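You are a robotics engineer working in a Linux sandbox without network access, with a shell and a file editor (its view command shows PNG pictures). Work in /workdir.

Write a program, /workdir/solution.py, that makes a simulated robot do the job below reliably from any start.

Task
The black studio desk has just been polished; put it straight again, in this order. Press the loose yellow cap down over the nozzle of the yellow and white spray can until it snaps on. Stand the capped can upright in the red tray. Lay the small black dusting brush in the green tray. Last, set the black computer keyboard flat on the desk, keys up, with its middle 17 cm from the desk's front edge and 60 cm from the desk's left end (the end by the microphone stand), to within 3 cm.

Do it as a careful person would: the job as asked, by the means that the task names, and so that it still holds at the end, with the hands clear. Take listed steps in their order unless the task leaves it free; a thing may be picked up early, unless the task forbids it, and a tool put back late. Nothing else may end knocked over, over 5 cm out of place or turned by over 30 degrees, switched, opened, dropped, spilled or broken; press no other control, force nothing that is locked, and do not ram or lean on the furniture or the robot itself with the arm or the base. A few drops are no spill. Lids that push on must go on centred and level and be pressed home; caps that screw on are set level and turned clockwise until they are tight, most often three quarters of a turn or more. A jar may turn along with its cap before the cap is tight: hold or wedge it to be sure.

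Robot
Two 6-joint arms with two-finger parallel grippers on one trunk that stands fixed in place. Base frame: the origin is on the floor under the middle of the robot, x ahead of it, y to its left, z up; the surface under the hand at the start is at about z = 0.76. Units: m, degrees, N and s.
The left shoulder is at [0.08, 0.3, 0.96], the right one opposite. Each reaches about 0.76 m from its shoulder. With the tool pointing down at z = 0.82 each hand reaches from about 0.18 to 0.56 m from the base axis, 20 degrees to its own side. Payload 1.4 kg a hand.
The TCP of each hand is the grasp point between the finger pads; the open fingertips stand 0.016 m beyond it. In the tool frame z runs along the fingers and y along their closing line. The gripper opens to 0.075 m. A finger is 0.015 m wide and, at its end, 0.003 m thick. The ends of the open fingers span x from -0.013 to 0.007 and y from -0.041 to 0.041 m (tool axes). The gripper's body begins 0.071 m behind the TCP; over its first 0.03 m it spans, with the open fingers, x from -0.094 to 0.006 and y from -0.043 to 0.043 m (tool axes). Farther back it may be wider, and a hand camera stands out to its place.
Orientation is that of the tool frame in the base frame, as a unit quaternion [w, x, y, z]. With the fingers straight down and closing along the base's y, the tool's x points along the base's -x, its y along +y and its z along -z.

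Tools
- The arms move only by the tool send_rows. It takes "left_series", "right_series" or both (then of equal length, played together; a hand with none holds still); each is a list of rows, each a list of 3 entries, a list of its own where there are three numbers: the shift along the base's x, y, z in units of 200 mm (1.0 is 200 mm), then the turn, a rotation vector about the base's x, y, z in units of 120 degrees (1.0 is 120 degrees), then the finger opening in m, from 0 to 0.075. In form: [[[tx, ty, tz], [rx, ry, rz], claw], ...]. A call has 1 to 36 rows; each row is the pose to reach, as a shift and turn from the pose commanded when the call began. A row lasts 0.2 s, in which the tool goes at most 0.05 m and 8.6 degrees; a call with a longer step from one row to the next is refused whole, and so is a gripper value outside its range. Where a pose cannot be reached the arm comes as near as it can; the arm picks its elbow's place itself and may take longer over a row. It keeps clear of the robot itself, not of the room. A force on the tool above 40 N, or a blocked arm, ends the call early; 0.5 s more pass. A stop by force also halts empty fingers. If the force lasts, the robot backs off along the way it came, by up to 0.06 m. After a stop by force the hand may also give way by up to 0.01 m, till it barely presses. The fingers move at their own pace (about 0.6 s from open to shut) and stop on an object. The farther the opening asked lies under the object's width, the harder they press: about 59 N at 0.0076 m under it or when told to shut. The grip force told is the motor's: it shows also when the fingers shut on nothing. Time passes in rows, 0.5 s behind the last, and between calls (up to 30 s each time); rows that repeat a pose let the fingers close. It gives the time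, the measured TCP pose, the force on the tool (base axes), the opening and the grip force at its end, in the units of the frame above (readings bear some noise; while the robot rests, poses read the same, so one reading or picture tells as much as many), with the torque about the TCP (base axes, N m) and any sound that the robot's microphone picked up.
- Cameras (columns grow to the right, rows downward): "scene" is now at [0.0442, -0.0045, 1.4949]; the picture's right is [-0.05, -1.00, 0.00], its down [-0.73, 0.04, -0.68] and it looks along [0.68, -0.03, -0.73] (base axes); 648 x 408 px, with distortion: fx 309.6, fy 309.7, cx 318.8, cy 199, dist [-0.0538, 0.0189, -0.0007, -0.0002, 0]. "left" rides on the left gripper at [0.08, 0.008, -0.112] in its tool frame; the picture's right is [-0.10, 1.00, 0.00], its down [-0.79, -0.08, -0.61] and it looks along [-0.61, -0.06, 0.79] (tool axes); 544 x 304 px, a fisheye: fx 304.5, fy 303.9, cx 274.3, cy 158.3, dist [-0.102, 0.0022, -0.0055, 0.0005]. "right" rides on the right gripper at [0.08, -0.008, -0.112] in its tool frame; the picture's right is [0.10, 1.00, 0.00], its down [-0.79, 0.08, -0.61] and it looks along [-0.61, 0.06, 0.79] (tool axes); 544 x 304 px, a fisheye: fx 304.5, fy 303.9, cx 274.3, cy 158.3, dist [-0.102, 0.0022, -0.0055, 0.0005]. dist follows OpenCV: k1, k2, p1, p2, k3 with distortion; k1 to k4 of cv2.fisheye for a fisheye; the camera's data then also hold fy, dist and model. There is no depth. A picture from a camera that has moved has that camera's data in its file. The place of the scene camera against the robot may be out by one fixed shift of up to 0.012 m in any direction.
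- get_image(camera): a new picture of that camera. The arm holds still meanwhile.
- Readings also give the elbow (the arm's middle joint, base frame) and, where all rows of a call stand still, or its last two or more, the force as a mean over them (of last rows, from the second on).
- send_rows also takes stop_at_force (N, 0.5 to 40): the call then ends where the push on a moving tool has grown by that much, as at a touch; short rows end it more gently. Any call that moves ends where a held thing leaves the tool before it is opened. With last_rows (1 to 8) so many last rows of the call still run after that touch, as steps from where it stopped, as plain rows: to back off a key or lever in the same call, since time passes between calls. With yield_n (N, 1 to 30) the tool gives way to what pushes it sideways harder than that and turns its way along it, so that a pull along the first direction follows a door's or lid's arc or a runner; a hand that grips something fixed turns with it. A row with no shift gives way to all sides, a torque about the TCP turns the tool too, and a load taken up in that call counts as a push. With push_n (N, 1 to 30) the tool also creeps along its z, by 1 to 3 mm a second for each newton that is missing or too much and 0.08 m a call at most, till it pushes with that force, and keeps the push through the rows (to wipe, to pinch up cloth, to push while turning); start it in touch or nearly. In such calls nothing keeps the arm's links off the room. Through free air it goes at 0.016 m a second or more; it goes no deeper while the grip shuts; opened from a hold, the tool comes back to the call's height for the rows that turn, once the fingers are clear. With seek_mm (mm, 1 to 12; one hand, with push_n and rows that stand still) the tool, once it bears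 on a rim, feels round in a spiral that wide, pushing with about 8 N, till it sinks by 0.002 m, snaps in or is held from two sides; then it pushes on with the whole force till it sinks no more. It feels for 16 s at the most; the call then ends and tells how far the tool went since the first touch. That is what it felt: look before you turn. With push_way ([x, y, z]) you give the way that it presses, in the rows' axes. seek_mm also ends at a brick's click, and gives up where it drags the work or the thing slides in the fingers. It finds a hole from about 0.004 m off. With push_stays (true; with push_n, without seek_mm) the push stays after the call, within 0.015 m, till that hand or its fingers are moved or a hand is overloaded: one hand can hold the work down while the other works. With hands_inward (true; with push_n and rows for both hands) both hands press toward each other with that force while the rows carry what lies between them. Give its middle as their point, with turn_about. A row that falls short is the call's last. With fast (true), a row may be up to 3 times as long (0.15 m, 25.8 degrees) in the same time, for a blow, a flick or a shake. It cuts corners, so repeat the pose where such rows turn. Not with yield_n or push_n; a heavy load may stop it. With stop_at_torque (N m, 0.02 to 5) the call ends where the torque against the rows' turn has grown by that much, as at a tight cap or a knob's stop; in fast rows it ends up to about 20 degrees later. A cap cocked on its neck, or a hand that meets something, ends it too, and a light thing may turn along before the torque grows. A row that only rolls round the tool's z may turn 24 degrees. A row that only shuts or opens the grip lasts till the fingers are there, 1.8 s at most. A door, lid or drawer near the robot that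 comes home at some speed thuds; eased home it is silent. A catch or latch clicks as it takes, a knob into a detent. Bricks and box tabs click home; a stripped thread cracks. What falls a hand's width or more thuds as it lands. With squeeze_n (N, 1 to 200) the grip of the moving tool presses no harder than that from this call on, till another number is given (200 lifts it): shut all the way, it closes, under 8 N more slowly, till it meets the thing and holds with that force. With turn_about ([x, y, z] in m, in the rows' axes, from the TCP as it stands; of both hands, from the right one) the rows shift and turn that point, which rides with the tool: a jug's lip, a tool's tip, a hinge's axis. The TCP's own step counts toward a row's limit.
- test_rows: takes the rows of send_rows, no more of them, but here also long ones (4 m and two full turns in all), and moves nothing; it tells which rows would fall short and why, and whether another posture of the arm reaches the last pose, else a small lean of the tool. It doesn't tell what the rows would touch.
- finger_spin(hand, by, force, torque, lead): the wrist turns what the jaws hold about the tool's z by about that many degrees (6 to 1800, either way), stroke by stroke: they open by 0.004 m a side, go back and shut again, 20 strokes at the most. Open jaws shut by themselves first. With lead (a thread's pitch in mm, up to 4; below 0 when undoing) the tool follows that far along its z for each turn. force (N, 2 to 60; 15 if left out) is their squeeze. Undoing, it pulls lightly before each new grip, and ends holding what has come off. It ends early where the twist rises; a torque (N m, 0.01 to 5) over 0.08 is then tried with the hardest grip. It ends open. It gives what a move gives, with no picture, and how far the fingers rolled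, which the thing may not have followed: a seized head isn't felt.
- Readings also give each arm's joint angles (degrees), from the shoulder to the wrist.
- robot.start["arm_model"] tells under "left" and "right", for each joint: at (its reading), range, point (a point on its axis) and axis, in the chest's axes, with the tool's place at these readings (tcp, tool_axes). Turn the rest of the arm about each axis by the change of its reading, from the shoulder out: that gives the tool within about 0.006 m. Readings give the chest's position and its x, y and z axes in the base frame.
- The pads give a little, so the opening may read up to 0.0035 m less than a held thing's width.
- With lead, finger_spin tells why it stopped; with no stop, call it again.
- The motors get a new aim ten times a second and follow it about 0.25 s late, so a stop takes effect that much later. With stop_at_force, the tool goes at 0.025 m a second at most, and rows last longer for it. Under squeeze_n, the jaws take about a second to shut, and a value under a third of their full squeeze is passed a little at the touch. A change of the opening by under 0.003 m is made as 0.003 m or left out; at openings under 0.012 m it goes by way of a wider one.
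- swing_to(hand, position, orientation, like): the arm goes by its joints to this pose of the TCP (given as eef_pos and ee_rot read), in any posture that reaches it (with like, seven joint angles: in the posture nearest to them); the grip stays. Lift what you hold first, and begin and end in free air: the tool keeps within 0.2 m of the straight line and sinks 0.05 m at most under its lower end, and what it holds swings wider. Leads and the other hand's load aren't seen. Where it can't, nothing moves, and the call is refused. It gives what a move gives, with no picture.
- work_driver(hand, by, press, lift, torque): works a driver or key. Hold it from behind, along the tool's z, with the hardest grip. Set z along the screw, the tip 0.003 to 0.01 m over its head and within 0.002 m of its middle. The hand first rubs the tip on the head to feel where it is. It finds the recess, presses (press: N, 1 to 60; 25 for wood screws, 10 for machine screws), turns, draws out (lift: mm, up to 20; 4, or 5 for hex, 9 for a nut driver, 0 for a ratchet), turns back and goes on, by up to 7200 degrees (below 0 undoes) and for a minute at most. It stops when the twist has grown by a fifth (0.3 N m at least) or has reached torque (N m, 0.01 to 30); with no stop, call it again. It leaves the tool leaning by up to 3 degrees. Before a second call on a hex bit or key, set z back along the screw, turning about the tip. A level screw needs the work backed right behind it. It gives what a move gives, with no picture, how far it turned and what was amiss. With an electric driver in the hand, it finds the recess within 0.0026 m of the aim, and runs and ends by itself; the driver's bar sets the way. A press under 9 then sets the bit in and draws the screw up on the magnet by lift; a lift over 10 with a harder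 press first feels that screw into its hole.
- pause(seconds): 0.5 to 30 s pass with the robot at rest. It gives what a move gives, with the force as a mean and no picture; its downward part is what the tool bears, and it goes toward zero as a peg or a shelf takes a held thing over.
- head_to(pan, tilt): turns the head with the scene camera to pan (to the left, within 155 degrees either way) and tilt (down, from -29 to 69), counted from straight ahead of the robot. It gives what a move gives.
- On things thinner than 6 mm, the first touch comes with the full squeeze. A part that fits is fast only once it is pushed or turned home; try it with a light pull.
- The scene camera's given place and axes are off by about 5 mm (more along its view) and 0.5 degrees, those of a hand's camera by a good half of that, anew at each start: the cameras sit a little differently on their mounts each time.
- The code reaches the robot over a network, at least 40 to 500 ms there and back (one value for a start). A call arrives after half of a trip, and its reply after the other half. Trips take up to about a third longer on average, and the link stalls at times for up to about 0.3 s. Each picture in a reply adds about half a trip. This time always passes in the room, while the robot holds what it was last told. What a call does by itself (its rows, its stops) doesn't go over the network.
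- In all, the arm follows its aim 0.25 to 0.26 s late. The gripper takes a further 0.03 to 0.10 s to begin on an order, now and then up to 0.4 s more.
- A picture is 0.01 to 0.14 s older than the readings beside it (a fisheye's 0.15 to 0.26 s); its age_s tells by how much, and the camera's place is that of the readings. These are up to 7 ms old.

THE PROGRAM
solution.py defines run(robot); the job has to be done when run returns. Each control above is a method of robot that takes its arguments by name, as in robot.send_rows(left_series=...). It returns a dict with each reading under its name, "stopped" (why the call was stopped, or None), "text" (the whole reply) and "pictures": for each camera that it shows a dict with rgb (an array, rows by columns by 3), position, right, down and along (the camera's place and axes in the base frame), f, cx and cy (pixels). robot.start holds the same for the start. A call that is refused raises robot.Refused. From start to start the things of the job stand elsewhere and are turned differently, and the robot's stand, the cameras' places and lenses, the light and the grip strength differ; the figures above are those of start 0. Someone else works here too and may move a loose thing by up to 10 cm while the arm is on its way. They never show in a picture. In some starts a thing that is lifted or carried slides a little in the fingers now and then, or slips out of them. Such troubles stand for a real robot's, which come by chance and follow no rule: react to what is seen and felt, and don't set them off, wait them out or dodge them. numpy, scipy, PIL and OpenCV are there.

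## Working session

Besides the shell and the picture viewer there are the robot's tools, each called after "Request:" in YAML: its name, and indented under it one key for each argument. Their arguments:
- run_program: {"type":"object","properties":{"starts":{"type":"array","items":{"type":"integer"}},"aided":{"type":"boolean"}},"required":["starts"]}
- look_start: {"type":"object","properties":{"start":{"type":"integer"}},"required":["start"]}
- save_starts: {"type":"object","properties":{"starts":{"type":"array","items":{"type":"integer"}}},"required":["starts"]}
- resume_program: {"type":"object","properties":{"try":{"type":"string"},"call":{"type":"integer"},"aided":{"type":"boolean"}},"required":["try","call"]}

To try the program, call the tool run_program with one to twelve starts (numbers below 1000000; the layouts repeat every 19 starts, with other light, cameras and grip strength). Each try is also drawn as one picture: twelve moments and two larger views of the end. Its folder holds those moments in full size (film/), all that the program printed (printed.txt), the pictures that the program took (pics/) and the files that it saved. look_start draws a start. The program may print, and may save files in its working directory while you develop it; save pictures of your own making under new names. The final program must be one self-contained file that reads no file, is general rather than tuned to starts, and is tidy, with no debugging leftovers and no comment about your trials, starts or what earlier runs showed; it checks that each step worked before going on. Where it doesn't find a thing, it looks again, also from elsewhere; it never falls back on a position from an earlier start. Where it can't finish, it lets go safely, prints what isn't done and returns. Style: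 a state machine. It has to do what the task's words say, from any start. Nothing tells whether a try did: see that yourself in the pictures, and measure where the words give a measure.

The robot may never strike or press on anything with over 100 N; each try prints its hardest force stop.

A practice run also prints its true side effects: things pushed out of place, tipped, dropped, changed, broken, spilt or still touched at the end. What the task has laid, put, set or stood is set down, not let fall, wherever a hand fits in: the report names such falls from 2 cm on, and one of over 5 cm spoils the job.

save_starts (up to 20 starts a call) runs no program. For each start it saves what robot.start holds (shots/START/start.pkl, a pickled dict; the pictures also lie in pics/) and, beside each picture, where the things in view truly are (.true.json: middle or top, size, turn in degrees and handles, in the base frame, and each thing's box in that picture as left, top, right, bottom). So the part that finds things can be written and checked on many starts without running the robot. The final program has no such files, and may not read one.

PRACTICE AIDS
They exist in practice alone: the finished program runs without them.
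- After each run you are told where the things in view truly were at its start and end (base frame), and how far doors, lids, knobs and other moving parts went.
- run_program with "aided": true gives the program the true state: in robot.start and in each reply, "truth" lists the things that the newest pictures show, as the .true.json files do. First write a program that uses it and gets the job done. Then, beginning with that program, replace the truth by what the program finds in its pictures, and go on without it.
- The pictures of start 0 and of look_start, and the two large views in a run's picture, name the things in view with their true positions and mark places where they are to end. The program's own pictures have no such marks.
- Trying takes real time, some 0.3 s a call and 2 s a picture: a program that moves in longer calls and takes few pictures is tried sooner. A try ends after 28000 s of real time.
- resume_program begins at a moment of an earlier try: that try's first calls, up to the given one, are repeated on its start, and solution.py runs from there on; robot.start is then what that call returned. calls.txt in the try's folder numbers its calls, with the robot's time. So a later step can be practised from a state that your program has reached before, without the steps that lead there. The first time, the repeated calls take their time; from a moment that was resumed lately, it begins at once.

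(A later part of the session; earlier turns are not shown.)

Request:
run_program:
  starts: [136,137,138,139,140,141,142,143,144,145,148,150]
  aided: false

```text
start 136: the program ran to its end; ended at 379 s after 257 calls; force stops 0; side effects: none; picture: runs/054_start136/film.png
truly, at the start (base frame, m): furniture polish can middle [0.544, -0.053, 0.857], turned 57.0 degrees; reject tray top [0.58, -0.18, 0.763], turned -90.0 degrees; dusting brush middle [0.394, -0.326, 0.777], turned -93.0 degrees; tested tray top [0.53, -0.3, 0.763], turned 0.0 degrees; computer keyboard middle [0.483, 0.425, 0.768], turned -91.0 degrees; studio desk middle [0.76, -0.572, 0.384], turned -90.0 degrees; right key middle [0.434, 0.304, 0.784], slid to -0.0 (shut 0.0, open 0.004); keypad zero key middle [0.433, 0.271, 0.784], slid to -0.0 (shut 0.0, open 0.004); down key middle [0.434, 0.323, 0.784], slid to -0.0 (shut 0.0, open 0.004); keypad one key middle [0.452, 0.28, 0.784], slid to -0.0 (shut 0.0, open 0.004); left key middle [0.434, 0.342, 0.784], slid to -0.0 (shut 0.0, open 0.004); up key middle [0.453, 0.323, 0.784], slid to -0.0 (shut 0.0, open 0.004); keypad period key middle [0.433, 0.243, 0.784], slid to -0.0 (shut 0.0, open 0.004); keypad two key middle [0.452, 0.262, 0.784], slid to -0.0 (shut 0.0, open 0.004); keypad four key middle [0.471, 0.28, 0.784], slid to -0.0 (shut 0.0, open 0.004); keypad three key middle [0.452, 0.243, 0.784], slid to -0.0 (shut 0.0, open 0.004)
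truly, at the end (base frame, m): furniture polish can middle [0.586, -0.18, 0.86], turned 59.0 degrees; reject tray top [0.58, -0.18, 0.763], turned -90.0 degrees; dusting brush middle [0.524, -0.301, 0.78], turned 0.0 degrees; tested tray top [0.53, -0.3, 0.763], turned 0.0 degrees; computer keyboard middle [0.51, 0.263, 0.768], turned -92.0 degrees; studio desk middle [0.76, -0.572, 0.384], turned -90.0 degrees; microfiber cloth middle [0.468, -0.502, 0.763], its own corners [[0.358, -0.409, 0.763], [0.374, -0.606, 0.763], [0.571, -0.591, 0.766], [0.556, -0.395, 0.763]], 100% lying open; metronome weight middle [0.61, -0.575, 0.902], slid to 0.04 (shut 0.0, open 0.075); metronome rod middle [0.61, -0.575, 0.877], turned to 0.0 degrees (shut 0.0, open 22.0); tested tray middle [0.53, -0.3, 0.772], turned 0.0 degrees; lid middle [0.586, -0.18, 0.953], turned -95.0 degrees; metronome middle [0.649, -0.575, 0.86], turned -90.0 degrees; wireless mouse middle [0.67, -0.35, 0.779], turned -90.0 degrees; reject tray middle [0.58, -0.18, 0.772], turned -90.0 degrees; metronome winding key middle [0.66, -0.646, 0.79], turned to 0.0 degrees (shut 0.0, open 360.0)
truly, parts that move: right key slides from 0 (shut) to 4 (open) mm: -0 at the start, -0 to -0 on the way, -0 at the end; keypad zero key slides from 0 (shut) to 4 (open) mm: -0 at the start, -0 to -0 on the way, -0 at the end; down key slides from 0 (shut) to 4 (open) mm: -0 at the start, -0 to -0 on the way, -0 at the end; keypad one key slides from 0 (shut) to 4 (open) mm: -0 at the start, -0 to -0 on the way, -0 at the end; left key slides from 0 (shut) to 4 (open) mm: -0 at the start, -0 to -0 on the way, -0 at the end; up key slides from 0 (shut) to 4 (open) mm: -0 at the start, -0 to -0 on the way, -0 at the end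; keypad period key slides from 0 (shut) to 4 (open) mm: -0 at the start, -0 to -0 on the way, -0 at the end; keypad two key slides from 0 (shut) to 4 (open) mm: -0 at the start, -0 to -0 on the way, -0 at the end
The desk is put straight.

start 137: the program ran to its end; ended at 351 s after 260 calls; force stops 0; side effects: none; picture: runs/054_start137/film.png
truly, at the start (base frame, m): furniture polish can middle [0.474, -0.115, 0.857], turned 51.0 degrees; reject tray top [0.48, -0.23, 0.763], turned -90.0 degrees; dusting brush middle [0.295, -0.258, 0.777], turned 131.0 degrees; tested tray top [0.43, -0.35, 0.763], turned 0.0 degrees; computer keyboard middle [0.393, 0.314, 0.768], turned -91.0 degrees; studio desk middle [0.66, -0.622, 0.384], turned -90.0 degrees; open bracket key middle [0.401, 0.3, 0.784], slid to -0.0 (shut 0.0, open 0.004); quote key middle [0.383, 0.295, 0.784], slid to -0.0 (shut 0.0, open 0.004); close bracket key middle [0.401, 0.281, 0.784], slid to -0.0 (shut 0.0, open 0.004); p key middle [0.402, 0.319, 0.784], slid to -0.0 (shut 0.0, open 0.004); semicolon key middle [0.383, 0.314, 0.784], slid to -0.0 (shut 0.0, open 0.004); equals key middle [0.42, 0.29, 0.784], slid to -0.0 (shut 0.0, open 0.004); minus key middle [0.42, 0.309, 0.784], slid to -0.0 (shut 0.0, open 0.004); slash key middle [0.364, 0.305, 0.784], slid to -0.0 (shut 0.0, open 0.004); l key middle [0.383, 0.333, 0.784], slid to -0.0 (shut 0.0, open 0.004); enter key middle [0.382, 0.265, 0.784], slid to -0.0 (shut 0.0, open 0.004)
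truly, at the end (base frame, m): furniture polish can middle [0.481, -0.232, 0.86], turned 53.0 degrees; reject tray top [0.48, -0.23, 0.763], turned -90.0 degrees; dusting brush middle [0.429, -0.35, 0.78], turned -180.0 degrees; tested tray top [0.43, -0.35, 0.763], turned 0.0 degrees; computer keyboard middle [0.419, 0.205, 0.768], turned -89.0 degrees; studio desk middle [0.66, -0.622, 0.384], turned -90.0 degrees; microfiber cloth middle [0.368, -0.552, 0.763], its own corners [[0.258, -0.459, 0.763], [0.274, -0.656, 0.763], [0.471, -0.641, 0.766], [0.456, -0.445, 0.763]], 100% lying open; lid middle [0.481, -0.232, 0.953], turned -99.0 degrees; tested tray middle [0.43, -0.35, 0.772], turned 0.0 degrees; metronome middle [0.549, -0.625, 0.86], turned -90.0 degrees; wireless mouse middle [0.57, -0.4, 0.779], turned -90.0 degrees; reject tray middle [0.48, -0.23, 0.772], turned -90.0 degrees; charging plug middle [0.549, -0.253, 0.763], turned -100.0 degrees; control key middle [0.369, 0.403, 0.784], slid to -0.0 (shut 0.0, open 0.004); system key middle [0.369, 0.38, 0.784], slid to -0.0 (shut 0.0, open 0.004); shift key middle [0.388, 0.394, 0.784], slid to -0.0 (shut 0.0, open 0.004)
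truly, parts that move: open bracket key slides from 0 (shut) to 4 (open) mm: -0 at the start, -0 to -0 on the way, -0 at the end; quote key slides from 0 (shut) to 4 (open) mm: -0 at the start, -0 to -0 on the way, -0 at the end; close bracket key slides from 0 (shut) to 4 (open) mm: -0 at the start, -0 to -0 on the way, -0 at the end; p key slides from 0 (shut) to 4 (open) mm: -0 at the start, -0 to -0 on the way, -0 at the end; semicolon key slides from 0 (shut) to 4 (open) mm: -0 at the start, -0 to -0 on the way, -0 at the end; equals key slides from 0 (shut) to 4 (open) mm: -0 at the start, -0 to -0 on the way, -0 at the end; minus key slides from 0 (shut) to 4 (open) mm: -0 at the start, -0 to -0 on the way, -0 at the end; slash key slides from 0 (shut) to 4 (open) mm: -0 at the start, -0 to -0 on the way, -0 at the end
The desk is put straight.

start 138: the program ran to its end; ended at 446 s after 270 calls; force stops 0; side effects: none; picture: runs/054_start138/film.png
truly, at the start (base frame, m): furniture polish can middle [0.489, -0.066, 0.857], turned 153.0 degrees; reject tray top [0.48, -0.18, 0.763], turned -90.0 degrees; dusting brush middle [0.334, -0.142, 0.777], turned -29.0 degrees; tested tray top [0.43, -0.3, 0.763], turned 0.0 degrees; computer keyboard middle [0.406, 0.415, 0.768], turned -91.0 degrees; studio desk middle [0.66, -0.572, 0.384], turned -90.0 degrees; page down key middle [0.413, 0.293, 0.784], slid to -0.0 (shut 0.0, open 0.004); end key middle [0.413, 0.312, 0.784], slid to -0.0 (shut 0.0, open 0.004); keypad four key middle [0.394, 0.27, 0.784], slid to -0.0 (shut 0.0, open 0.004); up key middle [0.376, 0.313, 0.784], slid to -0.0 (shut 0.0, open 0.004); keypad seven key middle [0.413, 0.27, 0.784], slid to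 -0.0 (shut 0.0, open 0.004); page up key middle [0.432, 0.293, 0.784], slid to -0.0 (shut 0.0, open 0.004); keypad one key middle [0.375, 0.27, 0.784], slid to -0.0 (shut 0.0, open 0.004); home key middle [0.432, 0.312, 0.784], slid to -0.0 (shut 0.0, open 0.004); delete key middle [0.413, 0.331, 0.784], slid to -0.0 (shut 0.0, open 0.004); num key middle [0.431, 0.27, 0.784], slid to -0.0 (shut 0.0, open 0.004)
truly, at the end (base frame, m): furniture polish can middle [0.48, -0.181, 0.86], turned 159.0 degrees; reject tray top [0.48, -0.18, 0.763], turned -90.0 degrees; dusting brush middle [0.429, -0.3, 0.78], turned 0.0 degrees; tested tray top [0.43, -0.3, 0.763], turned 0.0 degrees; computer keyboard middle [0.417, 0.26, 0.768], turned -90.0 degrees; studio desk middle [0.66, -0.572, 0.384], turned -90.0 degrees; microfiber cloth middle [0.368, -0.502, 0.763], its own corners [[0.258, -0.409, 0.763], [0.274, -0.606, 0.763], [0.471, -0.591, 0.766], [0.456, -0.395, 0.763]], 100% lying open; metronome weight middle [0.51, -0.575, 0.902], slid to 0.04 (shut 0.0, open 0.075); metronome rod middle [0.51, -0.575, 0.877], turned to 0.0 degrees (shut 0.0, open 22.0); tested tray middle [0.43, -0.3, 0.772], turned 0.0 degrees; metronome middle [0.549, -0.575, 0.86], turned -90.0 degrees; lid middle [0.48, -0.181, 0.953], turned -97.0 degrees; wireless mouse middle [0.57, -0.35, 0.779], turned -90.0 degrees; metronome winding key middle [0.56, -0.646, 0.79], turned to 0.0 degrees (shut 0.0, open 360.0); control key middle [0.37, 0.458, 0.784], slid to -0.0 (shut 0.0, open 0.004); system key middle [0.37, 0.435, 0.784], slid to -0.0 (shut 0.0, open 0.004)
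truly, parts that move: page down key slides from 0 (shut) to 4 (open) mm: -0 at the start, -0 to -0 on the way, -0 at the end; end key slides from 0 (shut) to 4 (open) mm: -0 at the start, -0 to -0 on the way, -0 at the end; keypad four key slides from 0 (shut) to 4 (open) mm: -0 at the start, -0 to -0 on the way, -0 at the end; up key slides from 0 (shut) to 4 (open) mm: -0 at the start, -0 to -0 on the way, -0 at the end; keypad seven key slides from 0 (shut) to 4 (open) mm: -0 at the start, -0 to -0 on the way, -0 at the end; page up key slides from 0 (shut) to 4 (open) mm: -0 at the start, -0 to -0 on the way, -0 at the end; keypad one key slides from 0 (shut) to 4 (open) mm: -0 at the start, -0 to -0 on the way, -0 at the end; home key slides from 0 (shut) to 4 (open) mm: -0 at the start, -0 to -0 on the way, -0 at the end
take_brush: the brush is not where it should be
The desk is put straight.

start 139: the program ran to its end; ended at 419 s after 333 calls; force stops 0; side effects: none; picture: runs/054_start139/film.png
truly, at the start (base frame, m): furniture polish can middle [0.503, -0.048, 0.857], turned -139.0 degrees; reject tray top [0.48, -0.18, 0.763], turned -90.0 degrees; dusting brush middle [0.316, -0.153, 0.777], turned 160.0 degrees; tested tray top [0.43, -0.3, 0.763], turned 0.0 degrees; computer keyboard middle [0.319, 0.378, 0.768], turned -91.0 degrees; studio desk middle [0.66, -0.572, 0.384], turned -90.0 degrees; print key middle [0.37, 0.293, 0.784], slid to -0.0 (shut 0.0, open 0.004); f twelve key middle [0.37, 0.317, 0.784], slid to -0.0 (shut 0.0, open 0.004); scroll key middle [0.37, 0.274, 0.784], slid to -0.0 (shut 0.0, open 0.004); f eleven key middle [0.37, 0.335, 0.784], slid to -0.0 (shut 0.0, open 0.004); insert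 key middle [0.345, 0.293, 0.784], slid to -0.0 (shut 0.0, open 0.004); pause key middle [0.369, 0.256, 0.784], slid to -0.0 (shut 0.0, open 0.004); backspace key middle [0.346, 0.326, 0.784], slid to -0.0 (shut 0.0, open 0.004); home key middle [0.345, 0.275, 0.784], slid to -0.0 (shut 0.0, open 0.004); f ten key middle [0.371, 0.354, 0.784], slid to -0.0 (shut 0.0, open 0.004); tested tray middle [0.43, -0.3, 0.772], turned 0.0 degrees
truly, at the end (base frame, m): furniture polish can middle [0.483, -0.182, 0.86], turned -138.0 degrees; reject tray top [0.48, -0.18, 0.763], turned -90.0 degrees; dusting brush middle [0.432, -0.299, 0.78], turned 180.0 degrees; tested tray top [0.43, -0.3, 0.763], turned 0.0 degrees; computer keyboard middle [0.41, 0.253, 0.768], turned -87.0 degrees; studio desk middle [0.66, -0.572, 0.384], turned -90.0 degrees; metronome weight middle [0.51, -0.575, 0.902], slid to 0.04 (shut 0.0, open 0.075); microfiber cloth middle [0.368, -0.502, 0.763], its own corners [[0.258, -0.409, 0.763], [0.274, -0.606, 0.763], [0.471, -0.591, 0.766], [0.456, -0.395, 0.763]], 100% lying open; metronome rod middle [0.51, -0.575, 0.877], turned to 0.0 degrees (shut 0.0, open 22.0); tested tray middle [0.43, -0.3, 0.772], turned 0.0 degrees; metronome middle [0.549, -0.575, 0.86], turned -90.0 degrees; lid middle [0.483, -0.182, 0.953], turned -98.0 degrees; wireless mouse middle [0.57, -0.35, 0.779], turned -90.0 degrees; metronome winding key middle [0.56, -0.646, 0.79], turned to 0.0 degrees (shut 0.0, open 360.0); control key middle [0.354, 0.45, 0.784], slid to -0.0 (shut 0.0, open 0.004); reject tray middle [0.48, -0.18, 0.772], turned -90.0 degrees
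truly, parts that move: print key slides from 0 (shut) to 4 (open) mm: -0 at the start, -0 to -0 on the way, -0 at the end; f twelve key slides from 0 (shut) to 4 (open) mm: -0 at the start, -0 to -0 on the way, -0 at the end; scroll key slides from 0 (shut) to 4 (open) mm: -0 at the start, -0 to -0 on the way, -0 at the end; f eleven key slides from 0 (shut) to 4 (open) mm: -0 at the start, -0 to -0 on the way, -0 at the end; insert key slides from 0 (shut) to 4 (open) mm: -0 at the start, -0 to -0 on the way, -0 at the end; pause key slides from 0 (shut) to 4 (open) mm: -0 at the start, -0 to -0 on the way, -0 at the end; backspace key slides from 0 (shut) to 4 (open) mm: -0 at the start, -0 to -0 on the way, -0 at the end; home key slides from 0 (shut) to 4 (open) mm: -0 at the start, -0 to -0 on the way, -0 at the end
shift_keyboard: the keyboard does not give way
The desk is put straight.

start 140: the program ran to its end; ended at 425 s after 301 calls; force stops 0; side effects: none; picture: runs/054_start140/film.png
truly, at the start (base frame, m): furniture polish can middle [0.551, -0.072, 0.857], turned 21.0 degrees; reject tray top [0.58, -0.23, 0.763], turned -90.0 degrees; dusting brush middle [0.423, -0.168, 0.777], turned -172.0 degrees; tested tray top [0.53, -0.35, 0.763], turned 0.0 degrees; computer keyboard middle [0.534, 0.359, 0.768], turned -91.0 degrees; studio desk middle [0.76, -0.622, 0.384], turned -90.0 degrees; right control key middle [0.486, 0.301, 0.784], slid to -0.0 (shut 0.0, open 0.004); menu key middle [0.486, 0.325, 0.784], slid to -0.0 (shut 0.0, open 0.004); left key middle [0.485, 0.276, 0.784], slid to -0.0 (shut 0.0, open 0.004); down key middle [0.485, 0.257, 0.784], slid to -0.0 (shut 0.0, open 0.004); function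 key middle [0.486, 0.348, 0.784], slid to -0.0 (shut 0.0, open 0.004); right shift key middle [0.505, 0.315, 0.784], slid to -0.0 (shut 0.0, open 0.004); right key middle [0.485, 0.238, 0.784], slid to -0.0 (shut 0.0, open 0.004); right alt key middle [0.487, 0.371, 0.784], slid to -0.0 (shut 0.0, open 0.004); up key middle [0.504, 0.257, 0.784], slid to -0.0 (shut 0.0, open 0.004); slash key middle [0.505, 0.35, 0.784], slid to -0.0 (shut 0.0, open 0.004)
truly, at the end (base frame, m): furniture polish can middle [0.587, -0.233, 0.86], turned 20.0 degrees; reject tray top [0.58, -0.23, 0.763], turned -90.0 degrees; dusting brush middle [0.526, -0.352, 0.78], turned 179.0 degrees; tested tray top [0.53, -0.35, 0.763], turned 0.0 degrees; computer keyboard middle [0.532, 0.206, 0.768], turned -89.0 degrees; studio desk middle [0.76, -0.622, 0.384], turned -90.0 degrees; microfiber cloth middle [0.468, -0.552, 0.763], its own corners [[0.358, -0.459, 0.763], [0.374, -0.656, 0.763], [0.571, -0.641, 0.766], [0.556, -0.445, 0.763]], 100% lying open; tested tray middle [0.53, -0.35, 0.772], turned 0.0 degrees; lid middle [0.587, -0.233, 0.953], turned -30.0 degrees; metronome weight middle [0.61, -0.625, 0.902], slid to 0.04 (shut 0.0, open 0.075); metronome rod middle [0.61, -0.625, 0.877], turned to 0.0 degrees (shut 0.0, open 22.0); metronome middle [0.649, -0.625, 0.86], turned -90.0 degrees; reject tray middle [0.58, -0.23, 0.772], turned -90.0 degrees; wireless mouse middle [0.67, -0.4, 0.779], turned -90.0 degrees
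truly, parts that move: right control key slides from 0 (shut) to 4 (open) mm: -0 at the start, -0 to -0 on the way, -0 at the end; menu key slides from 0 (shut) to 4 (open) mm: -0 at the start, -0 to -0 on the way, -0 at the end; left key slides from 0 (shut) to 4 (open) mm: -0 at the start, -0 to -0 on the way, -0 at the end; down key slides from 0 (shut) to 4 (open) mm: -0 at the start, -0 to -0 on the way, -0 at the end; function key slides from 0 (shut) to 4 (open) mm: -0 at the start, -0 to -0 on the way, -0 at the end; right shift key slides from 0 (shut) to 4 (open) mm: -0 at the start, -0 to -0 on the way, -0 at the end; right key slides from 0 (shut) to 4 (open) mm: -0 at the start, -0 to -0 on the way, -0 at the end; right alt key slides from 0 (shut) to 4 (open) mm: -0 at the start, -0 to -0 on the way, -0 at the end
take_cap: the cap is not where it should be
take_cap: the cap is not where it should be
The desk is put straight.

start 141: the program ran to its end; ended at 294 s after 255 calls; force stops 0; side effects: none; picture: runs/054_start141/film.png
truly, at the start (base frame, m): furniture polish can middle [0.467, -0.065, 0.857], turned 86.0 degrees; reject tray top [0.48, -0.18, 0.763], turned -90.0 degrees; dusting brush middle [0.309, -0.257, 0.777], turned -137.0 degrees; tested tray top [0.43, -0.3, 0.763], turned 0.0 degrees; computer keyboard middle [0.394, 0.339, 0.768], turned -91.0 degrees; studio desk middle [0.66, -0.572, 0.384], turned -90.0 degrees; close bracket key middle [0.402, 0.306, 0.784], slid to -0.0 (shut 0.0, open 0.004); enter key middle [0.383, 0.29, 0.784], slid to -0.0 (shut 0.0, open 0.004); backslash key middle [0.402, 0.283, 0.784], slid to -0.0 (shut 0.0, open 0.004); backspace key middle [0.421, 0.287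, 0.784], slid to -0.0 (shut 0.0, open 0.004); quote key middle [0.384, 0.32, 0.784], slid to -0.0 (shut 0.0, open 0.004); open bracket key middle [0.402, 0.325, 0.784], slid to -0.0 (shut 0.0, open 0.004); equals key middle [0.421, 0.315, 0.784], slid to -0.0 (shut 0.0, open 0.004); right shift key middle [0.365, 0.295, 0.784], slid to -0.0 (shut 0.0, open 0.004); delete key middle [0.401, 0.255, 0.784], slid to -0.0 (shut 0.0, open 0.004); semicolon key middle [0.384, 0.339, 0.784], slid to -0.0 (shut 0.0, open 0.004)
truly, at the end (base frame, m): furniture polish can middle [0.472, -0.183, 0.86], turned 91.0 degrees; reject tray top [0.48, -0.18, 0.763], turned -90.0 degrees; dusting brush middle [0.43, -0.3, 0.78], turned 180.0 degrees; tested tray top [0.43, -0.3, 0.763], turned 0.0 degrees; computer keyboard middle [0.414, 0.255, 0.768], turned -91.0 degrees; studio desk middle [0.66, -0.572, 0.384], turned -90.0 degrees; microfiber cloth middle [0.368, -0.502, 0.763], its own corners [[0.258, -0.409, 0.763], [0.274, -0.606, 0.763], [0.471, -0.591, 0.766], [0.456, -0.395, 0.763]], 100% lying open; metronome weight middle [0.51, -0.575, 0.902], slid to 0.04 (shut 0.0, open 0.075); metronome rod middle [0.51, -0.575, 0.877], turned to 0.0 degrees (shut 0.0, open 22.0); tested tray middle [0.43, -0.3, 0.772], turned 0.0 degrees; metronome middle [0.549, -0.575, 0.86], turned -90.0 degrees; lid middle [0.472, -0.183, 0.953], turned -93.0 degrees; wireless mouse middle [0.57, -0.35, 0.779], turned -90.0 degrees; metronome winding key middle [0.56, -0.646, 0.79], turned to 0.0 degrees (shut 0.0, open 360.0); control key middle [0.371, 0.454, 0.784], slid to -0.0 (shut 0.0, open 0.004); reject tray middle [0.48, -0.18, 0.772], turned -90.0 degrees
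truly, parts that move: close bracket key slides from 0 (shut) to 4 (open) mm: -0 at the start, -0 to -0 on the way, -0 at the end; enter key slides from 0 (shut) to 4 (open) mm: -0 at the start, -0 to -0 on the way, -0 at the end; backslash key slides from 0 (shut) to 4 (open) mm: -0 at the start, -0 to -0 on the way, -0 at the end; backspace key slides from 0 (shut) to 4 (open) mm: -0 at the start, -0 to -0 on the way, -0 at the end; quote key slides from 0 (shut) to 4 (open) mm: -0 at the start, -0 to -0 on the way, -0 at the end; open bracket key slides from 0 (shut) to 4 (open) mm: -0 at the start, -0 to -0 on the way, -0 at the end; equals key slides from 0 (shut) to 4 (open) mm: -0 at the start, -0 to -0 on the way, -0 at the end; right shift key slides from 0 (shut) to 4 (open) mm: -0 at the start, -0 to -0 on the way, -0 at the end
The desk is put straight.

start 142: the program ran to its end; ended at 323 s after 266 calls; force stops 0; side effects: none; picture: runs/054_start142/film.png
truly, at the start (base frame, m): furniture polish can middle [0.554, -0.055, 0.857], turned 60.0 degrees; reject tray top [0.53, -0.18, 0.763], turned -90.0 degrees; dusting brush middle [0.404, -0.182, 0.777], turned -52.0 degrees; tested tray top [0.48, -0.3, 0.763], turned 0.0 degrees; computer keyboard middle [0.367, 0.354, 0.768], turned -91.0 degrees; studio desk middle [0.71, -0.572, 0.384], turned -90.0 degrees; backspace key middle [0.394, 0.302, 0.784], slid to -0.0 (shut 0.0, open 0.004); f twelve key middle [0.418, 0.293, 0.784], slid to -0.0 (shut 0.0, open 0.004); backslash key middle [0.375, 0.298, 0.784], slid to -0.0 (shut 0.0, open 0.004); f eleven key middle [0.418, 0.311, 0.784], slid to -0.0 (shut 0.0, open 0.004); insert key middle [0.393, 0.269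, 0.784], slid to -0.0 (shut 0.0, open 0.004); close bracket key middle [0.375, 0.321, 0.784], slid to -0.0 (shut 0.0, open 0.004); equals key middle [0.394, 0.33, 0.784], slid to -0.0 (shut 0.0, open 0.004); print key middle [0.418, 0.269, 0.784], slid to -0.0 (shut 0.0, open 0.004); delete key middle [0.374, 0.27, 0.784], slid to -0.0 (shut 0.0, open 0.004); f ten key middle [0.419, 0.33, 0.784], slid to -0.0 (shut 0.0, open 0.004)
truly, at the end (base frame, m): furniture polish can middle [0.533, -0.18, 0.86], turned 63.0 degrees; reject tray top [0.53, -0.18, 0.763], turned -90.0 degrees; dusting brush middle [0.481, -0.301, 0.78], turned 0.0 degrees; tested tray top [0.48, -0.3, 0.763], turned 0.0 degrees; computer keyboard middle [0.472, 0.253, 0.768], turned -89.0 degrees; studio desk middle [0.71, -0.572, 0.384], turned -90.0 degrees; microfiber cloth middle [0.418, -0.502, 0.763], its own corners [[0.308, -0.409, 0.763], [0.324, -0.606, 0.763], [0.521, -0.591, 0.766], [0.506, -0.395, 0.763]], 100% lying open; metronome weight middle [0.56, -0.575, 0.902], slid to 0.04 (shut 0.0, open 0.075); metronome rod middle [0.56, -0.575, 0.877], turned to 0.0 degrees (shut 0.0, open 22.0); tested tray middle [0.48, -0.3, 0.772], turned 0.0 degrees; metronome middle [0.599, -0.575, 0.86], turned -90.0 degrees; lid middle [0.533, -0.18, 0.953], turned -97.0 degrees; wireless mouse middle [0.62, -0.35, 0.779], turned -90.0 degrees; metronome winding key middle [0.61, -0.646, 0.79], turned to 0.0 degrees (shut 0.0, open 360.0); reject tray middle [0.53, -0.18, 0.772], turned -90.0 degrees; control key middle [0.42, 0.45, 0.784], slid to -0.0 (shut 0.0, open 0.004)
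truly, parts that move: backspace key slides from 0 (shut) to 4 (open) mm: -0 at the start, -0 to -0 on the way, -0 at the end; f twelve key slides from 0 (shut) to 4 (open) mm: -0 at the start, -0 to -0 on the way, -0 at the end; backslash key slides from 0 (shut) to 4 (open) mm: -0 at the start, -0 to -0 on the way, -0 at the end; f eleven key slides from 0 (shut) to 4 (open) mm: -0 at the start, -0 to -0 on the way, -0 at the end; insert key slides from 0 (shut) to 4 (open) mm: -0 at the start, -0 to -0 on the way, -0 at the end; close bracket key slides from 0 (shut) to 4 (open) mm: -0 at the start, -0 to -0 on the way, -0 at the end; equals key slides from 0 (shut) to 4 (open) mm: -0 at the start, -0 to -0 on the way, -0 at the end; print key slides from 0 (shut) to 4 (open) mm: -0 at the start, -0 to -0 on the way, -0 at the end
take_brush: the brush is not where it should be
The desk is put straight.

start 143: the program ran to its end; ended at 426 s after 274 calls; force stops 0; side effects: none; picture: runs/054_start143/film.png
truly, at the start (base frame, m): furniture polish can middle [0.433, -0.151, 0.857], turned -131.0 degrees; reject tray top [0.53, -0.18, 0.763], turned -90.0 degrees; dusting brush middle [0.352, -0.282, 0.777], turned -157.0 degrees; tested tray top [0.48, -0.3, 0.763], turned 0.0 degrees; computer keyboard middle [0.355, 0.22, 0.768], turned -91.0 degrees; studio desk middle [0.71, -0.572, 0.384], turned -90.0 degrees; f five key middle [0.408, 0.299, 0.784], slid to -0.0 (shut 0.0, open 0.004); seven key middle [0.383, 0.29, 0.784], slid to -0.0 (shut 0.0, open 0.004); six key middle [0.384, 0.308, 0.784], slid to -0.0 (shut 0.0, open 0.004); f six key middle [0.408, 0.28, 0.784], slid to -0.0 (shut 0.0, open 0.004); eight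 key middle [0.383, 0.271, 0.784], slid to -0.0 (shut 0.0, open 0.004); f four key middle [0.408, 0.327, 0.784], slid to -0.0 (shut 0.0, open 0.004); five key middle [0.384, 0.327, 0.784], slid to -0.0 (shut 0.0, open 0.004); y key middle [0.365, 0.299, 0.784], slid to -0.0 (shut 0.0, open 0.004); f seven key middle [0.408, 0.261, 0.784], slid to -0.0 (shut 0.0, open 0.004); u key middle [0.364, 0.281, 0.784], slid to -0.0 (shut 0.0, open 0.004)
truly, at the end (base frame, m): furniture polish can middle [0.535, -0.181, 0.86], turned -114.0 degrees; reject tray top [0.53, -0.18, 0.763], turned -90.0 degrees; dusting brush middle [0.483, -0.301, 0.78], turned -179.0 degrees; tested tray top [0.48, -0.3, 0.763], turned 0.0 degrees; computer keyboard middle [0.478, 0.248, 0.768], turned -90.0 degrees; studio desk middle [0.71, -0.572, 0.384], turned -90.0 degrees; microfiber cloth middle [0.418, -0.502, 0.763], its own corners [[0.308, -0.409, 0.763], [0.324, -0.606, 0.763], [0.521, -0.591, 0.766], [0.506, -0.395, 0.763]], 100% lying open; metronome weight middle [0.56, -0.575, 0.902], slid to 0.04 (shut 0.0, open 0.075); metronome rod middle [0.56, -0.575, 0.877], turned to 0.0 degrees (shut 0.0, open 22.0); tested tray middle [0.48, -0.3, 0.772], turned 0.0 degrees; lid middle [0.535, -0.181, 0.953], turned -117.0 degrees; metronome middle [0.599, -0.575, 0.86], turned -90.0 degrees; wireless mouse middle [0.62, -0.35, 0.779], turned -90.0 degrees; metronome winding key middle [0.61, -0.646, 0.79], turned to 0.0 degrees (shut 0.0, open 360.0); reject tray middle [0.53, -0.18, 0.772], turned -90.0 degrees; control key middle [0.432, 0.447, 0.784], slid to -0.0 (shut 0.0, open 0.004)
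truly, parts that move: f five key slides from 0 (shut) to 4 (open) mm: -0 at the start, -0 to -0 on the way, -0 at the end; seven key slides from 0 (shut) to 4 (open) mm: -0 at the start, -0 to -0 on the way, -0 at the end; six key slides from 0 (shut) to 4 (open) mm: -0 at the start, -0 to -0 on the way, -0 at the end; f six key slides from 0 (shut) to 4 (open) mm: -0 at the start, -0 to -0 on the way, -0 at the end; eight key slides from 0 (shut) to 4 (open) mm: -0 at the start, -0 to -0 on the way, -0 at the end; f four key slides from 0 (shut) to 4 (open) mm: -0 at the start, -0 to -0 on the way, -0 at the end; five key slides from 0 (shut) to 4 (open) mm: -0 at the start, -0 to -0 on the way, -0 at the end; y key slides from 0 (shut) to 4 (open) mm: -0 at the start, -0 to -0 on the way, -0 at the end
stand_can: the red tray is not where it should be
The desk is put straight.

start 144: the program ran to its end; ended at 379 s after 306 calls; force stops 0; side effects: none; picture: runs/054_start144/film.png
truly, at the start (base frame, m): furniture polish can middle [0.492, -0.075, 0.857], turned -122.0 degrees; reject tray top [0.53, -0.23, 0.763], turned -90.0 degrees; dusting brush middle [0.379, -0.218, 0.777], turned 117.0 degrees; tested tray top [0.48, -0.35, 0.763], turned 0.0 degrees; computer keyboard middle [0.392, 0.298, 0.768], turned -91.0 degrees; studio desk middle [0.71, -0.622, 0.384], turned -90.0 degrees; p key middle [0.401, 0.303, 0.784], slid to -0.0 (shut 0.0, open 0.004); semicolon key middle [0.382, 0.298, 0.784], slid to -0.0 (shut 0.0, open 0.004); o key middle [0.401, 0.321, 0.784], slid to -0.0 (shut 0.0, open 0.004); l key middle [0.382, 0.317, 0.784], slid to -0.0 (shut 0.0, open 0.004); open bracket key middle [0.4, 0.284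, 0.784], slid to -0.0 (shut 0.0, open 0.004); zero key middle [0.419, 0.312, 0.784], slid to -0.0 (shut 0.0, open 0.004); minus key middle [0.419, 0.293, 0.784], slid to -0.0 (shut 0.0, open 0.004); quote key middle [0.382, 0.279, 0.784], slid to -0.0 (shut 0.0, open 0.004); period key middle [0.363, 0.308, 0.784], slid to -0.0 (shut 0.0, open 0.004); k key middle [0.382, 0.336, 0.784], slid to -0.0 (shut 0.0, open 0.004)
truly, at the end (base frame, m): furniture polish can middle [0.532, -0.233, 0.86], turned -125.0 degrees; reject tray top [0.53, -0.23, 0.763], turned -90.0 degrees; dusting brush middle [0.48, -0.351, 0.78], turned 180.0 degrees; tested tray top [0.48, -0.35, 0.763], turned 0.0 degrees; computer keyboard middle [0.471, 0.21, 0.768], turned -89.0 degrees; studio desk middle [0.71, -0.622, 0.384], turned -90.0 degrees; microfiber cloth middle [0.418, -0.552, 0.763], its own corners [[0.308, -0.459, 0.763], [0.324, -0.656, 0.763], [0.521, -0.641, 0.766], [0.506, -0.445, 0.763]], 100% lying open; tested tray middle [0.48, -0.35, 0.772], turned 0.0 degrees; lid middle [0.532, -0.233, 0.953], turned -97.0 degrees; metronome rod middle [0.56, -0.625, 0.877], turned to 0.0 degrees (shut 0.0, open 22.0); metronome middle [0.599, -0.625, 0.86], turned -90.0 degrees; wireless mouse middle [0.62, -0.4, 0.779], turned -90.0 degrees; reject tray middle [0.53, -0.23, 0.772], turned -90.0 degrees; charging plug middle [0.599, -0.253, 0.763], turned -100.0 degrees
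truly, parts that move: p key slides from 0 (shut) to 4 (open) mm: -0 at the start, -0 to -0 on the way, -0 at the end; semicolon key slides from 0 (shut) to 4 (open) mm: -0 at the start, -0 to -0 on the way, -0 at the end; o key slides from 0 (shut) to 4 (open) mm: -0 at the start, -0 to -0 on the way, -0 at the end; l key slides from 0 (shut) to 4 (open) mm: -0 at the start, -0 to -0 on the way, -0 at the end; open bracket key slides from 0 (shut) to 4 (open) mm: -0 at the start, -0 to -0 on the way, -0 at the end; zero key slides from 0 (shut) to 4 (open) mm: -0 at the start, -0 to -0 on the way, -0 at the end; minus key slides from 0 (shut) to 4 (open) mm: -0 at the start, -0 to -0 on the way, -0 at the end; quote key slides from 0 (shut) to 4 (open) mm: -0 at the start, -0 to -0 on the way, -0 at the end
take_brush: the brush is not where it should be
shift_keyboard: the fingertips ride over the keyboard's edge
The desk is put straight.

start 145: the program ran to its end; ended at 374 s after 252 calls; force stops 0; side effects: none; picture: runs/054_start145/film.png
truly, at the start (base frame, m): furniture polish can middle [0.503, 0.024, 0.857], turned -138.0 degrees; reject tray top [0.53, -0.13, 0.763], turned -90.0 degrees; dusting brush middle [0.382, -0.099, 0.777], turned -132.0 degrees; tested tray top [0.48, -0.25, 0.763], turned 0.0 degrees; computer keyboard middle [0.369, 0.373, 0.768], turned -91.0 degrees; studio desk middle [0.71, -0.522, 0.384], turned -90.0 degrees; insert key middle [0.395, 0.288, 0.784], slid to -0.0 (shut 0.0, open 0.004); delete key middle [0.376, 0.289, 0.784], slid to -0.0 (shut 0.0, open 0.004); backspace key middle [0.396, 0.321, 0.784], slid to -0.0 (shut 0.0, open 0.004); print key middle [0.42, 0.288, 0.784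], slid to -0.0 (shut 0.0, open 0.004); f twelve key middle [0.42, 0.312, 0.784], slid to -0.0 (shut 0.0, open 0.004); backslash key middle [0.377, 0.317, 0.784], slid to -0.0 (shut 0.0, open 0.004); home key middle [0.395, 0.27, 0.784], slid to -0.0 (shut 0.0, open 0.004); end key middle [0.376, 0.27, 0.784], slid to -0.0 (shut 0.0, open 0.004); scroll key middle [0.42, 0.269, 0.784], slid to -0.0 (shut 0.0, open 0.004); f eleven key middle [0.42, 0.33, 0.784], slid to -0.0 (shut 0.0, open 0.004)
truly, at the end (base frame, m): furniture polish can middle [0.533, -0.132, 0.86], turned -139.0 degrees; reject tray top [0.53, -0.13, 0.763], turned -90.0 degrees; dusting brush middle [0.482, -0.25, 0.78], turned -179.0 degrees; tested tray top [0.48, -0.25, 0.763], turned 0.0 degrees; computer keyboard middle [0.473, 0.304, 0.768], turned -88.0 degrees; studio desk middle [0.71, -0.522, 0.384], turned -90.0 degrees; microfiber cloth middle [0.418, -0.452, 0.763], its own corners [[0.308, -0.359, 0.763], [0.324, -0.556, 0.763], [0.521, -0.541, 0.766], [0.506, -0.345, 0.763]], 100% lying open; metronome weight middle [0.56, -0.525, 0.902], slid to 0.04 (shut 0.0, open 0.075); metronome rod middle [0.56, -0.525, 0.877], turned to 0.0 degrees (shut 0.0, open 22.0); metronome middle [0.599, -0.525, 0.86], turned -90.0 degrees; tested tray middle [0.48, -0.25, 0.772], turned 0.0 degrees; lid middle [0.533, -0.132, 0.953], turned -109.0 degrees; metronome winding key middle [0.61, -0.596, 0.79], turned to 0.0 degrees (shut 0.0, open 360.0); wireless mouse middle [0.62, -0.3, 0.779], turned -90.0 degrees; control key middle [0.42, 0.501, 0.784], slid to -0.0 (shut 0.0, open 0.004); system key middle [0.421, 0.478, 0.784], slid to -0.0 (shut 0.0, open 0.004)
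truly, parts that move: insert key slides from 0 (shut) to 4 (open) mm: -0 at the start, -0 to -0 on the way, -0 at the end; delete key slides from 0 (shut) to 4 (open) mm: -0 at the start, -0 to -0 on the way, -0 at the end; backspace key slides from 0 (shut) to 4 (open) mm: -0 at the start, -0 to -0 on the way, -0 at the end; print key slides from 0 (shut) to 4 (open) mm: -0 at the start, -0 to -0 on the way, -0 at the end; f twelve key slides from 0 (shut) to 4 (open) mm: -0 at the start, -0 to -0 on the way, -0 at the end; backslash key slides from 0 (shut) to 4 (open) mm: -0 at the start, -0 to -0 on the way, -0 at the end; home key slides from 0 (shut) to 4 (open) mm: -0 at the start, -0 to -0 on the way, -0 at the end; end key slides from 0 (shut) to 4 (open) mm: -0 at the start, -0 to -0 on the way, -0 at the end
The desk is put straight.

start 148: the program ran to its end; ended at 310 s after 260 calls; force stops 0; side effects: none; picture: runs/054_start148/film.png
truly, at the start (base frame, m): furniture polish can middle [0.494, -0.065, 0.857], turned 35.0 degrees; reject tray top [0.48, -0.18, 0.763], turned -90.0 degrees; dusting brush middle [0.297, -0.229, 0.777], turned 37.0 degrees; tested tray top [0.43, -0.3, 0.763], turned 0.0 degrees; computer keyboard middle [0.365, 0.353, 0.768], turned -91.0 degrees; studio desk middle [0.66, -0.572, 0.384], turned -90.0 degrees; backspace key middle [0.392, 0.301, 0.784], slid to -0.0 (shut 0.0, open 0.004); f twelve key middle [0.416, 0.292, 0.784], slid to -0.0 (shut 0.0, open 0.004); f eleven key middle [0.416, 0.31, 0.784], slid to -0.0 (shut 0.0, open 0.004); backslash key middle [0.373, 0.297, 0.784], slid to -0.0 (shut 0.0, open 0.004); equals key middle [0.392, 0.329, 0.784], slid to -0.0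 (shut 0.0, open 0.004); close bracket key middle [0.373, 0.32, 0.784], slid to -0.0 (shut 0.0, open 0.004); insert key middle [0.391, 0.268, 0.784], slid to -0.0 (shut 0.0, open 0.004); f ten key middle [0.417, 0.329, 0.784], slid to -0.0 (shut 0.0, open 0.004); print key middle [0.416, 0.268, 0.784], slid to -0.0 (shut 0.0, open 0.004); delete key middle [0.372, 0.269, 0.784], slid to -0.0 (shut 0.0, open 0.004)
truly, at the end (base frame, m): furniture polish can middle [0.477, -0.18, 0.86], turned 38.0 degrees; reject tray top [0.48, -0.18, 0.763], turned -90.0 degrees; dusting brush middle [0.432, -0.3, 0.78], turned 0.0 degrees; tested tray top [0.43, -0.3, 0.763], turned 0.0 degrees; computer keyboard middle [0.413, 0.256, 0.768], turned -93.0 degrees; studio desk middle [0.66, -0.572, 0.384], turned -90.0 degrees; metronome weight middle [0.51, -0.575, 0.902], slid to 0.04 (shut 0.0, open 0.075); microfiber cloth middle [0.368, -0.502, 0.763], its own corners [[0.258, -0.409, 0.763], [0.274, -0.606, 0.763], [0.471, -0.591, 0.766], [0.456, -0.395, 0.763]], 100% lying open; metronome rod middle [0.51, -0.575, 0.877], turned to 0.0 degrees (shut 0.0, open 22.0); tested tray middle [0.43, -0.3, 0.772], turned 0.0 degrees; metronome middle [0.549, -0.575, 0.86], turned -90.0 degrees; lid middle [0.477, -0.18, 0.953], turned -99.0 degrees; wireless mouse middle [0.57, -0.35, 0.779], turned -90.0 degrees; metronome winding key middle [0.56, -0.646, 0.79], turned to 0.0 degrees (shut 0.0, open 360.0); control key middle [0.376, 0.457, 0.784], slid to -0.0 (shut 0.0, open 0.004); reject tray middle [0.48, -0.18, 0.772], turned -90.0 degrees
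truly, parts that move: backspace key slides from 0 (shut) to 4 (open) mm: -0 at the start, -0 to -0 on the way, -0 at the end; f twelve key slides from 0 (shut) to 4 (open) mm: -0 at the start, -0 to -0 on the way, -0 at the end; f eleven key slides from 0 (shut) to 4 (open) mm: -0 at the start, -0 to -0 on the way, -0 at the end; backslash key slides from 0 (shut) to 4 (open) mm: -0 at the start, -0 to -0 on the way, -0 at the end; equals key slides from 0 (shut) to 4 (open) mm: -0 at the start, -0 to -0 on the way, -0 at the end; close bracket key slides from 0 (shut) to 4 (open) mm: -0 at the start, -0 to -0 on the way, -0 at the end; insert key slides from 0 (shut) to 4 (open) mm: -0 at the start, -0 to -0 on the way, -0 at the end; f ten key slides from 0 (shut) to 4 (open) mm: -0 at the start, -0 to -0 on the way, -0 at the end
The desk is put straight.

start 150: the program ran to its end; ended at 326 s after 268 calls; force stops 0; side effects: none; picture: runs/054_start150/film.png
truly, at the start (base frame, m): furniture polish can middle [0.529, 0.002, 0.857], turned -163.0 degrees; reject tray top [0.58, -0.18, 0.763], turned -90.0 degrees; dusting brush middle [0.487, -0.17, 0.777], turned -86.0 degrees; tested tray top [0.53, -0.3, 0.763], turned 0.0 degrees; computer keyboard middle [0.471, 0.355, 0.768], turned -91.0 degrees; studio desk middle [0.76, -0.572, 0.384], turned -90.0 degrees; right control key middle [0.423, 0.297, 0.784], slid to -0.0 (shut 0.0, open 0.004); menu key middle [0.423, 0.321, 0.784], slid to -0.0 (shut 0.0, open 0.004); left key middle [0.422, 0.272, 0.784], slid to -0.0 (shut 0.0, open 0.004); right shift key middle [0.442, 0.311, 0.784], slid to -0.0 (shut 0.0, open 0.004); down key middle [0.422, 0.253, 0.784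], slid to -0.0 (shut 0.0, open 0.004); function key middle [0.423, 0.344, 0.784], slid to -0.0 (shut 0.0, open 0.004); up key middle [0.441, 0.253, 0.784], slid to -0.0 (shut 0.0, open 0.004); enter key middle [0.46, 0.306, 0.784], slid to -0.0 (shut 0.0, open 0.004); slash key middle [0.442, 0.346, 0.784], slid to -0.0 (shut 0.0, open 0.004); right key middle [0.422, 0.234, 0.784], slid to -0.0 (shut 0.0, open 0.004)
truly, at the end (base frame, m): furniture polish can middle [0.578, -0.182, 0.86], turned -167.0 degrees; reject tray top [0.58, -0.18, 0.763], turned -90.0 degrees; dusting brush middle [0.538, -0.297, 0.78], turned 1.0 degrees; tested tray top [0.53, -0.3, 0.763], turned 0.0 degrees; computer keyboard middle [0.514, 0.252, 0.768], turned -93.0 degrees; studio desk middle [0.76, -0.572, 0.384], turned -90.0 degrees; microfiber cloth middle [0.468, -0.502, 0.763], its own corners [[0.358, -0.409, 0.763], [0.374, -0.606, 0.763], [0.571, -0.591, 0.766], [0.556, -0.395, 0.763]], 100% lying open; metronome weight middle [0.61, -0.575, 0.902], slid to 0.04 (shut 0.0, open 0.075); metronome rod middle [0.61, -0.575, 0.877], turned to 0.0 degrees (shut 0.0, open 22.0); tested tray middle [0.53, -0.3, 0.772], turned 0.0 degrees; lid middle [0.578, -0.182, 0.953], turned -95.0 degrees; metronome middle [0.649, -0.575, 0.86], turned -90.0 degrees; wireless mouse middle [0.67, -0.35, 0.779], turned -90.0 degrees; reject tray middle [0.58, -0.18, 0.772], turned -90.0 degrees
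truly, parts that move: right control key slides from 0 (shut) to 4 (open) mm: -0 at the start, -0 to -0 on the way, -0 at the end; menu key slides from 0 (shut) to 4 (open) mm: -0 at the start, -0 to -0 on the way, -0 at the end; left key slides from 0 (shut) to 4 (open) mm: -0 at the start, -0 to -0 on the way, -0 at the end; right shift key slides from 0 (shut) to 4 (open) mm: -0 at the start, -0 to -0 on the way, -0 at the end; down key slides from 0 (shut) to 4 (open) mm: -0 at the start, -0 to -0 on the way, -0 at the end; function key slides from 0 (shut) to 4 (open) mm: -0 at the start, -0 to -0 on the way, -0 at the end; up key slides from 0 (shut) to 4 (open) mm: -0 at the start, -0 to -0 on the way, -0 at the end; enter key slides from 0 (shut) to 4 (open) mm: -0 at the start, -0 to -0 on the way, -0 at the end
lay_brush: no clear way to the green tray
The desk is put straight.
```

```bash
cd /workdir && cmp solution.py dev/final54.py && cmp solution.py runs/054_start150/solution.py && echo same; python - <<'E'
import cv2,glob,numpy as np
ims=[]
for d in sorted(glob.glob('/workdir/runs/054_*')):
    i=cv2.imread(sorted(glob.glob(d+'/pics/*_scene.png'))[-1])[110:330,40:600]
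    i=cv2.resize(i,(448,176),interpolation=cv2.INTER_AREA); cv2.putText(i,d[-3:],(4,16),0,0.55,(255,255,255),2); ims.append(i)
cv2.imwrite('/workdir/pics/a.png',np.vstack([np.hstack(ims[k:k+3]) for k in range(0,12,3)]))
ims=[]
for s in (140,):
    f=sorted(glob.glob(f'/workdir/runs/054_start{s}/pics/*_right.png'))[:16]
    for p in f:
        i=cv2.resize(cv2.imread(p),(326,182),interpolation=cv2.INTER_AREA); cv2.putText(i,p.split('/')[-1][:3],(4,16),0,0.55,(255,255,255),2); ims.append(i)
cv2.imwrite('/workdir/pics/b.png',np.vstack([np.hstack(ims[k:k+4]) for k in range(0,16,4)]))
E
```

```text
same
```

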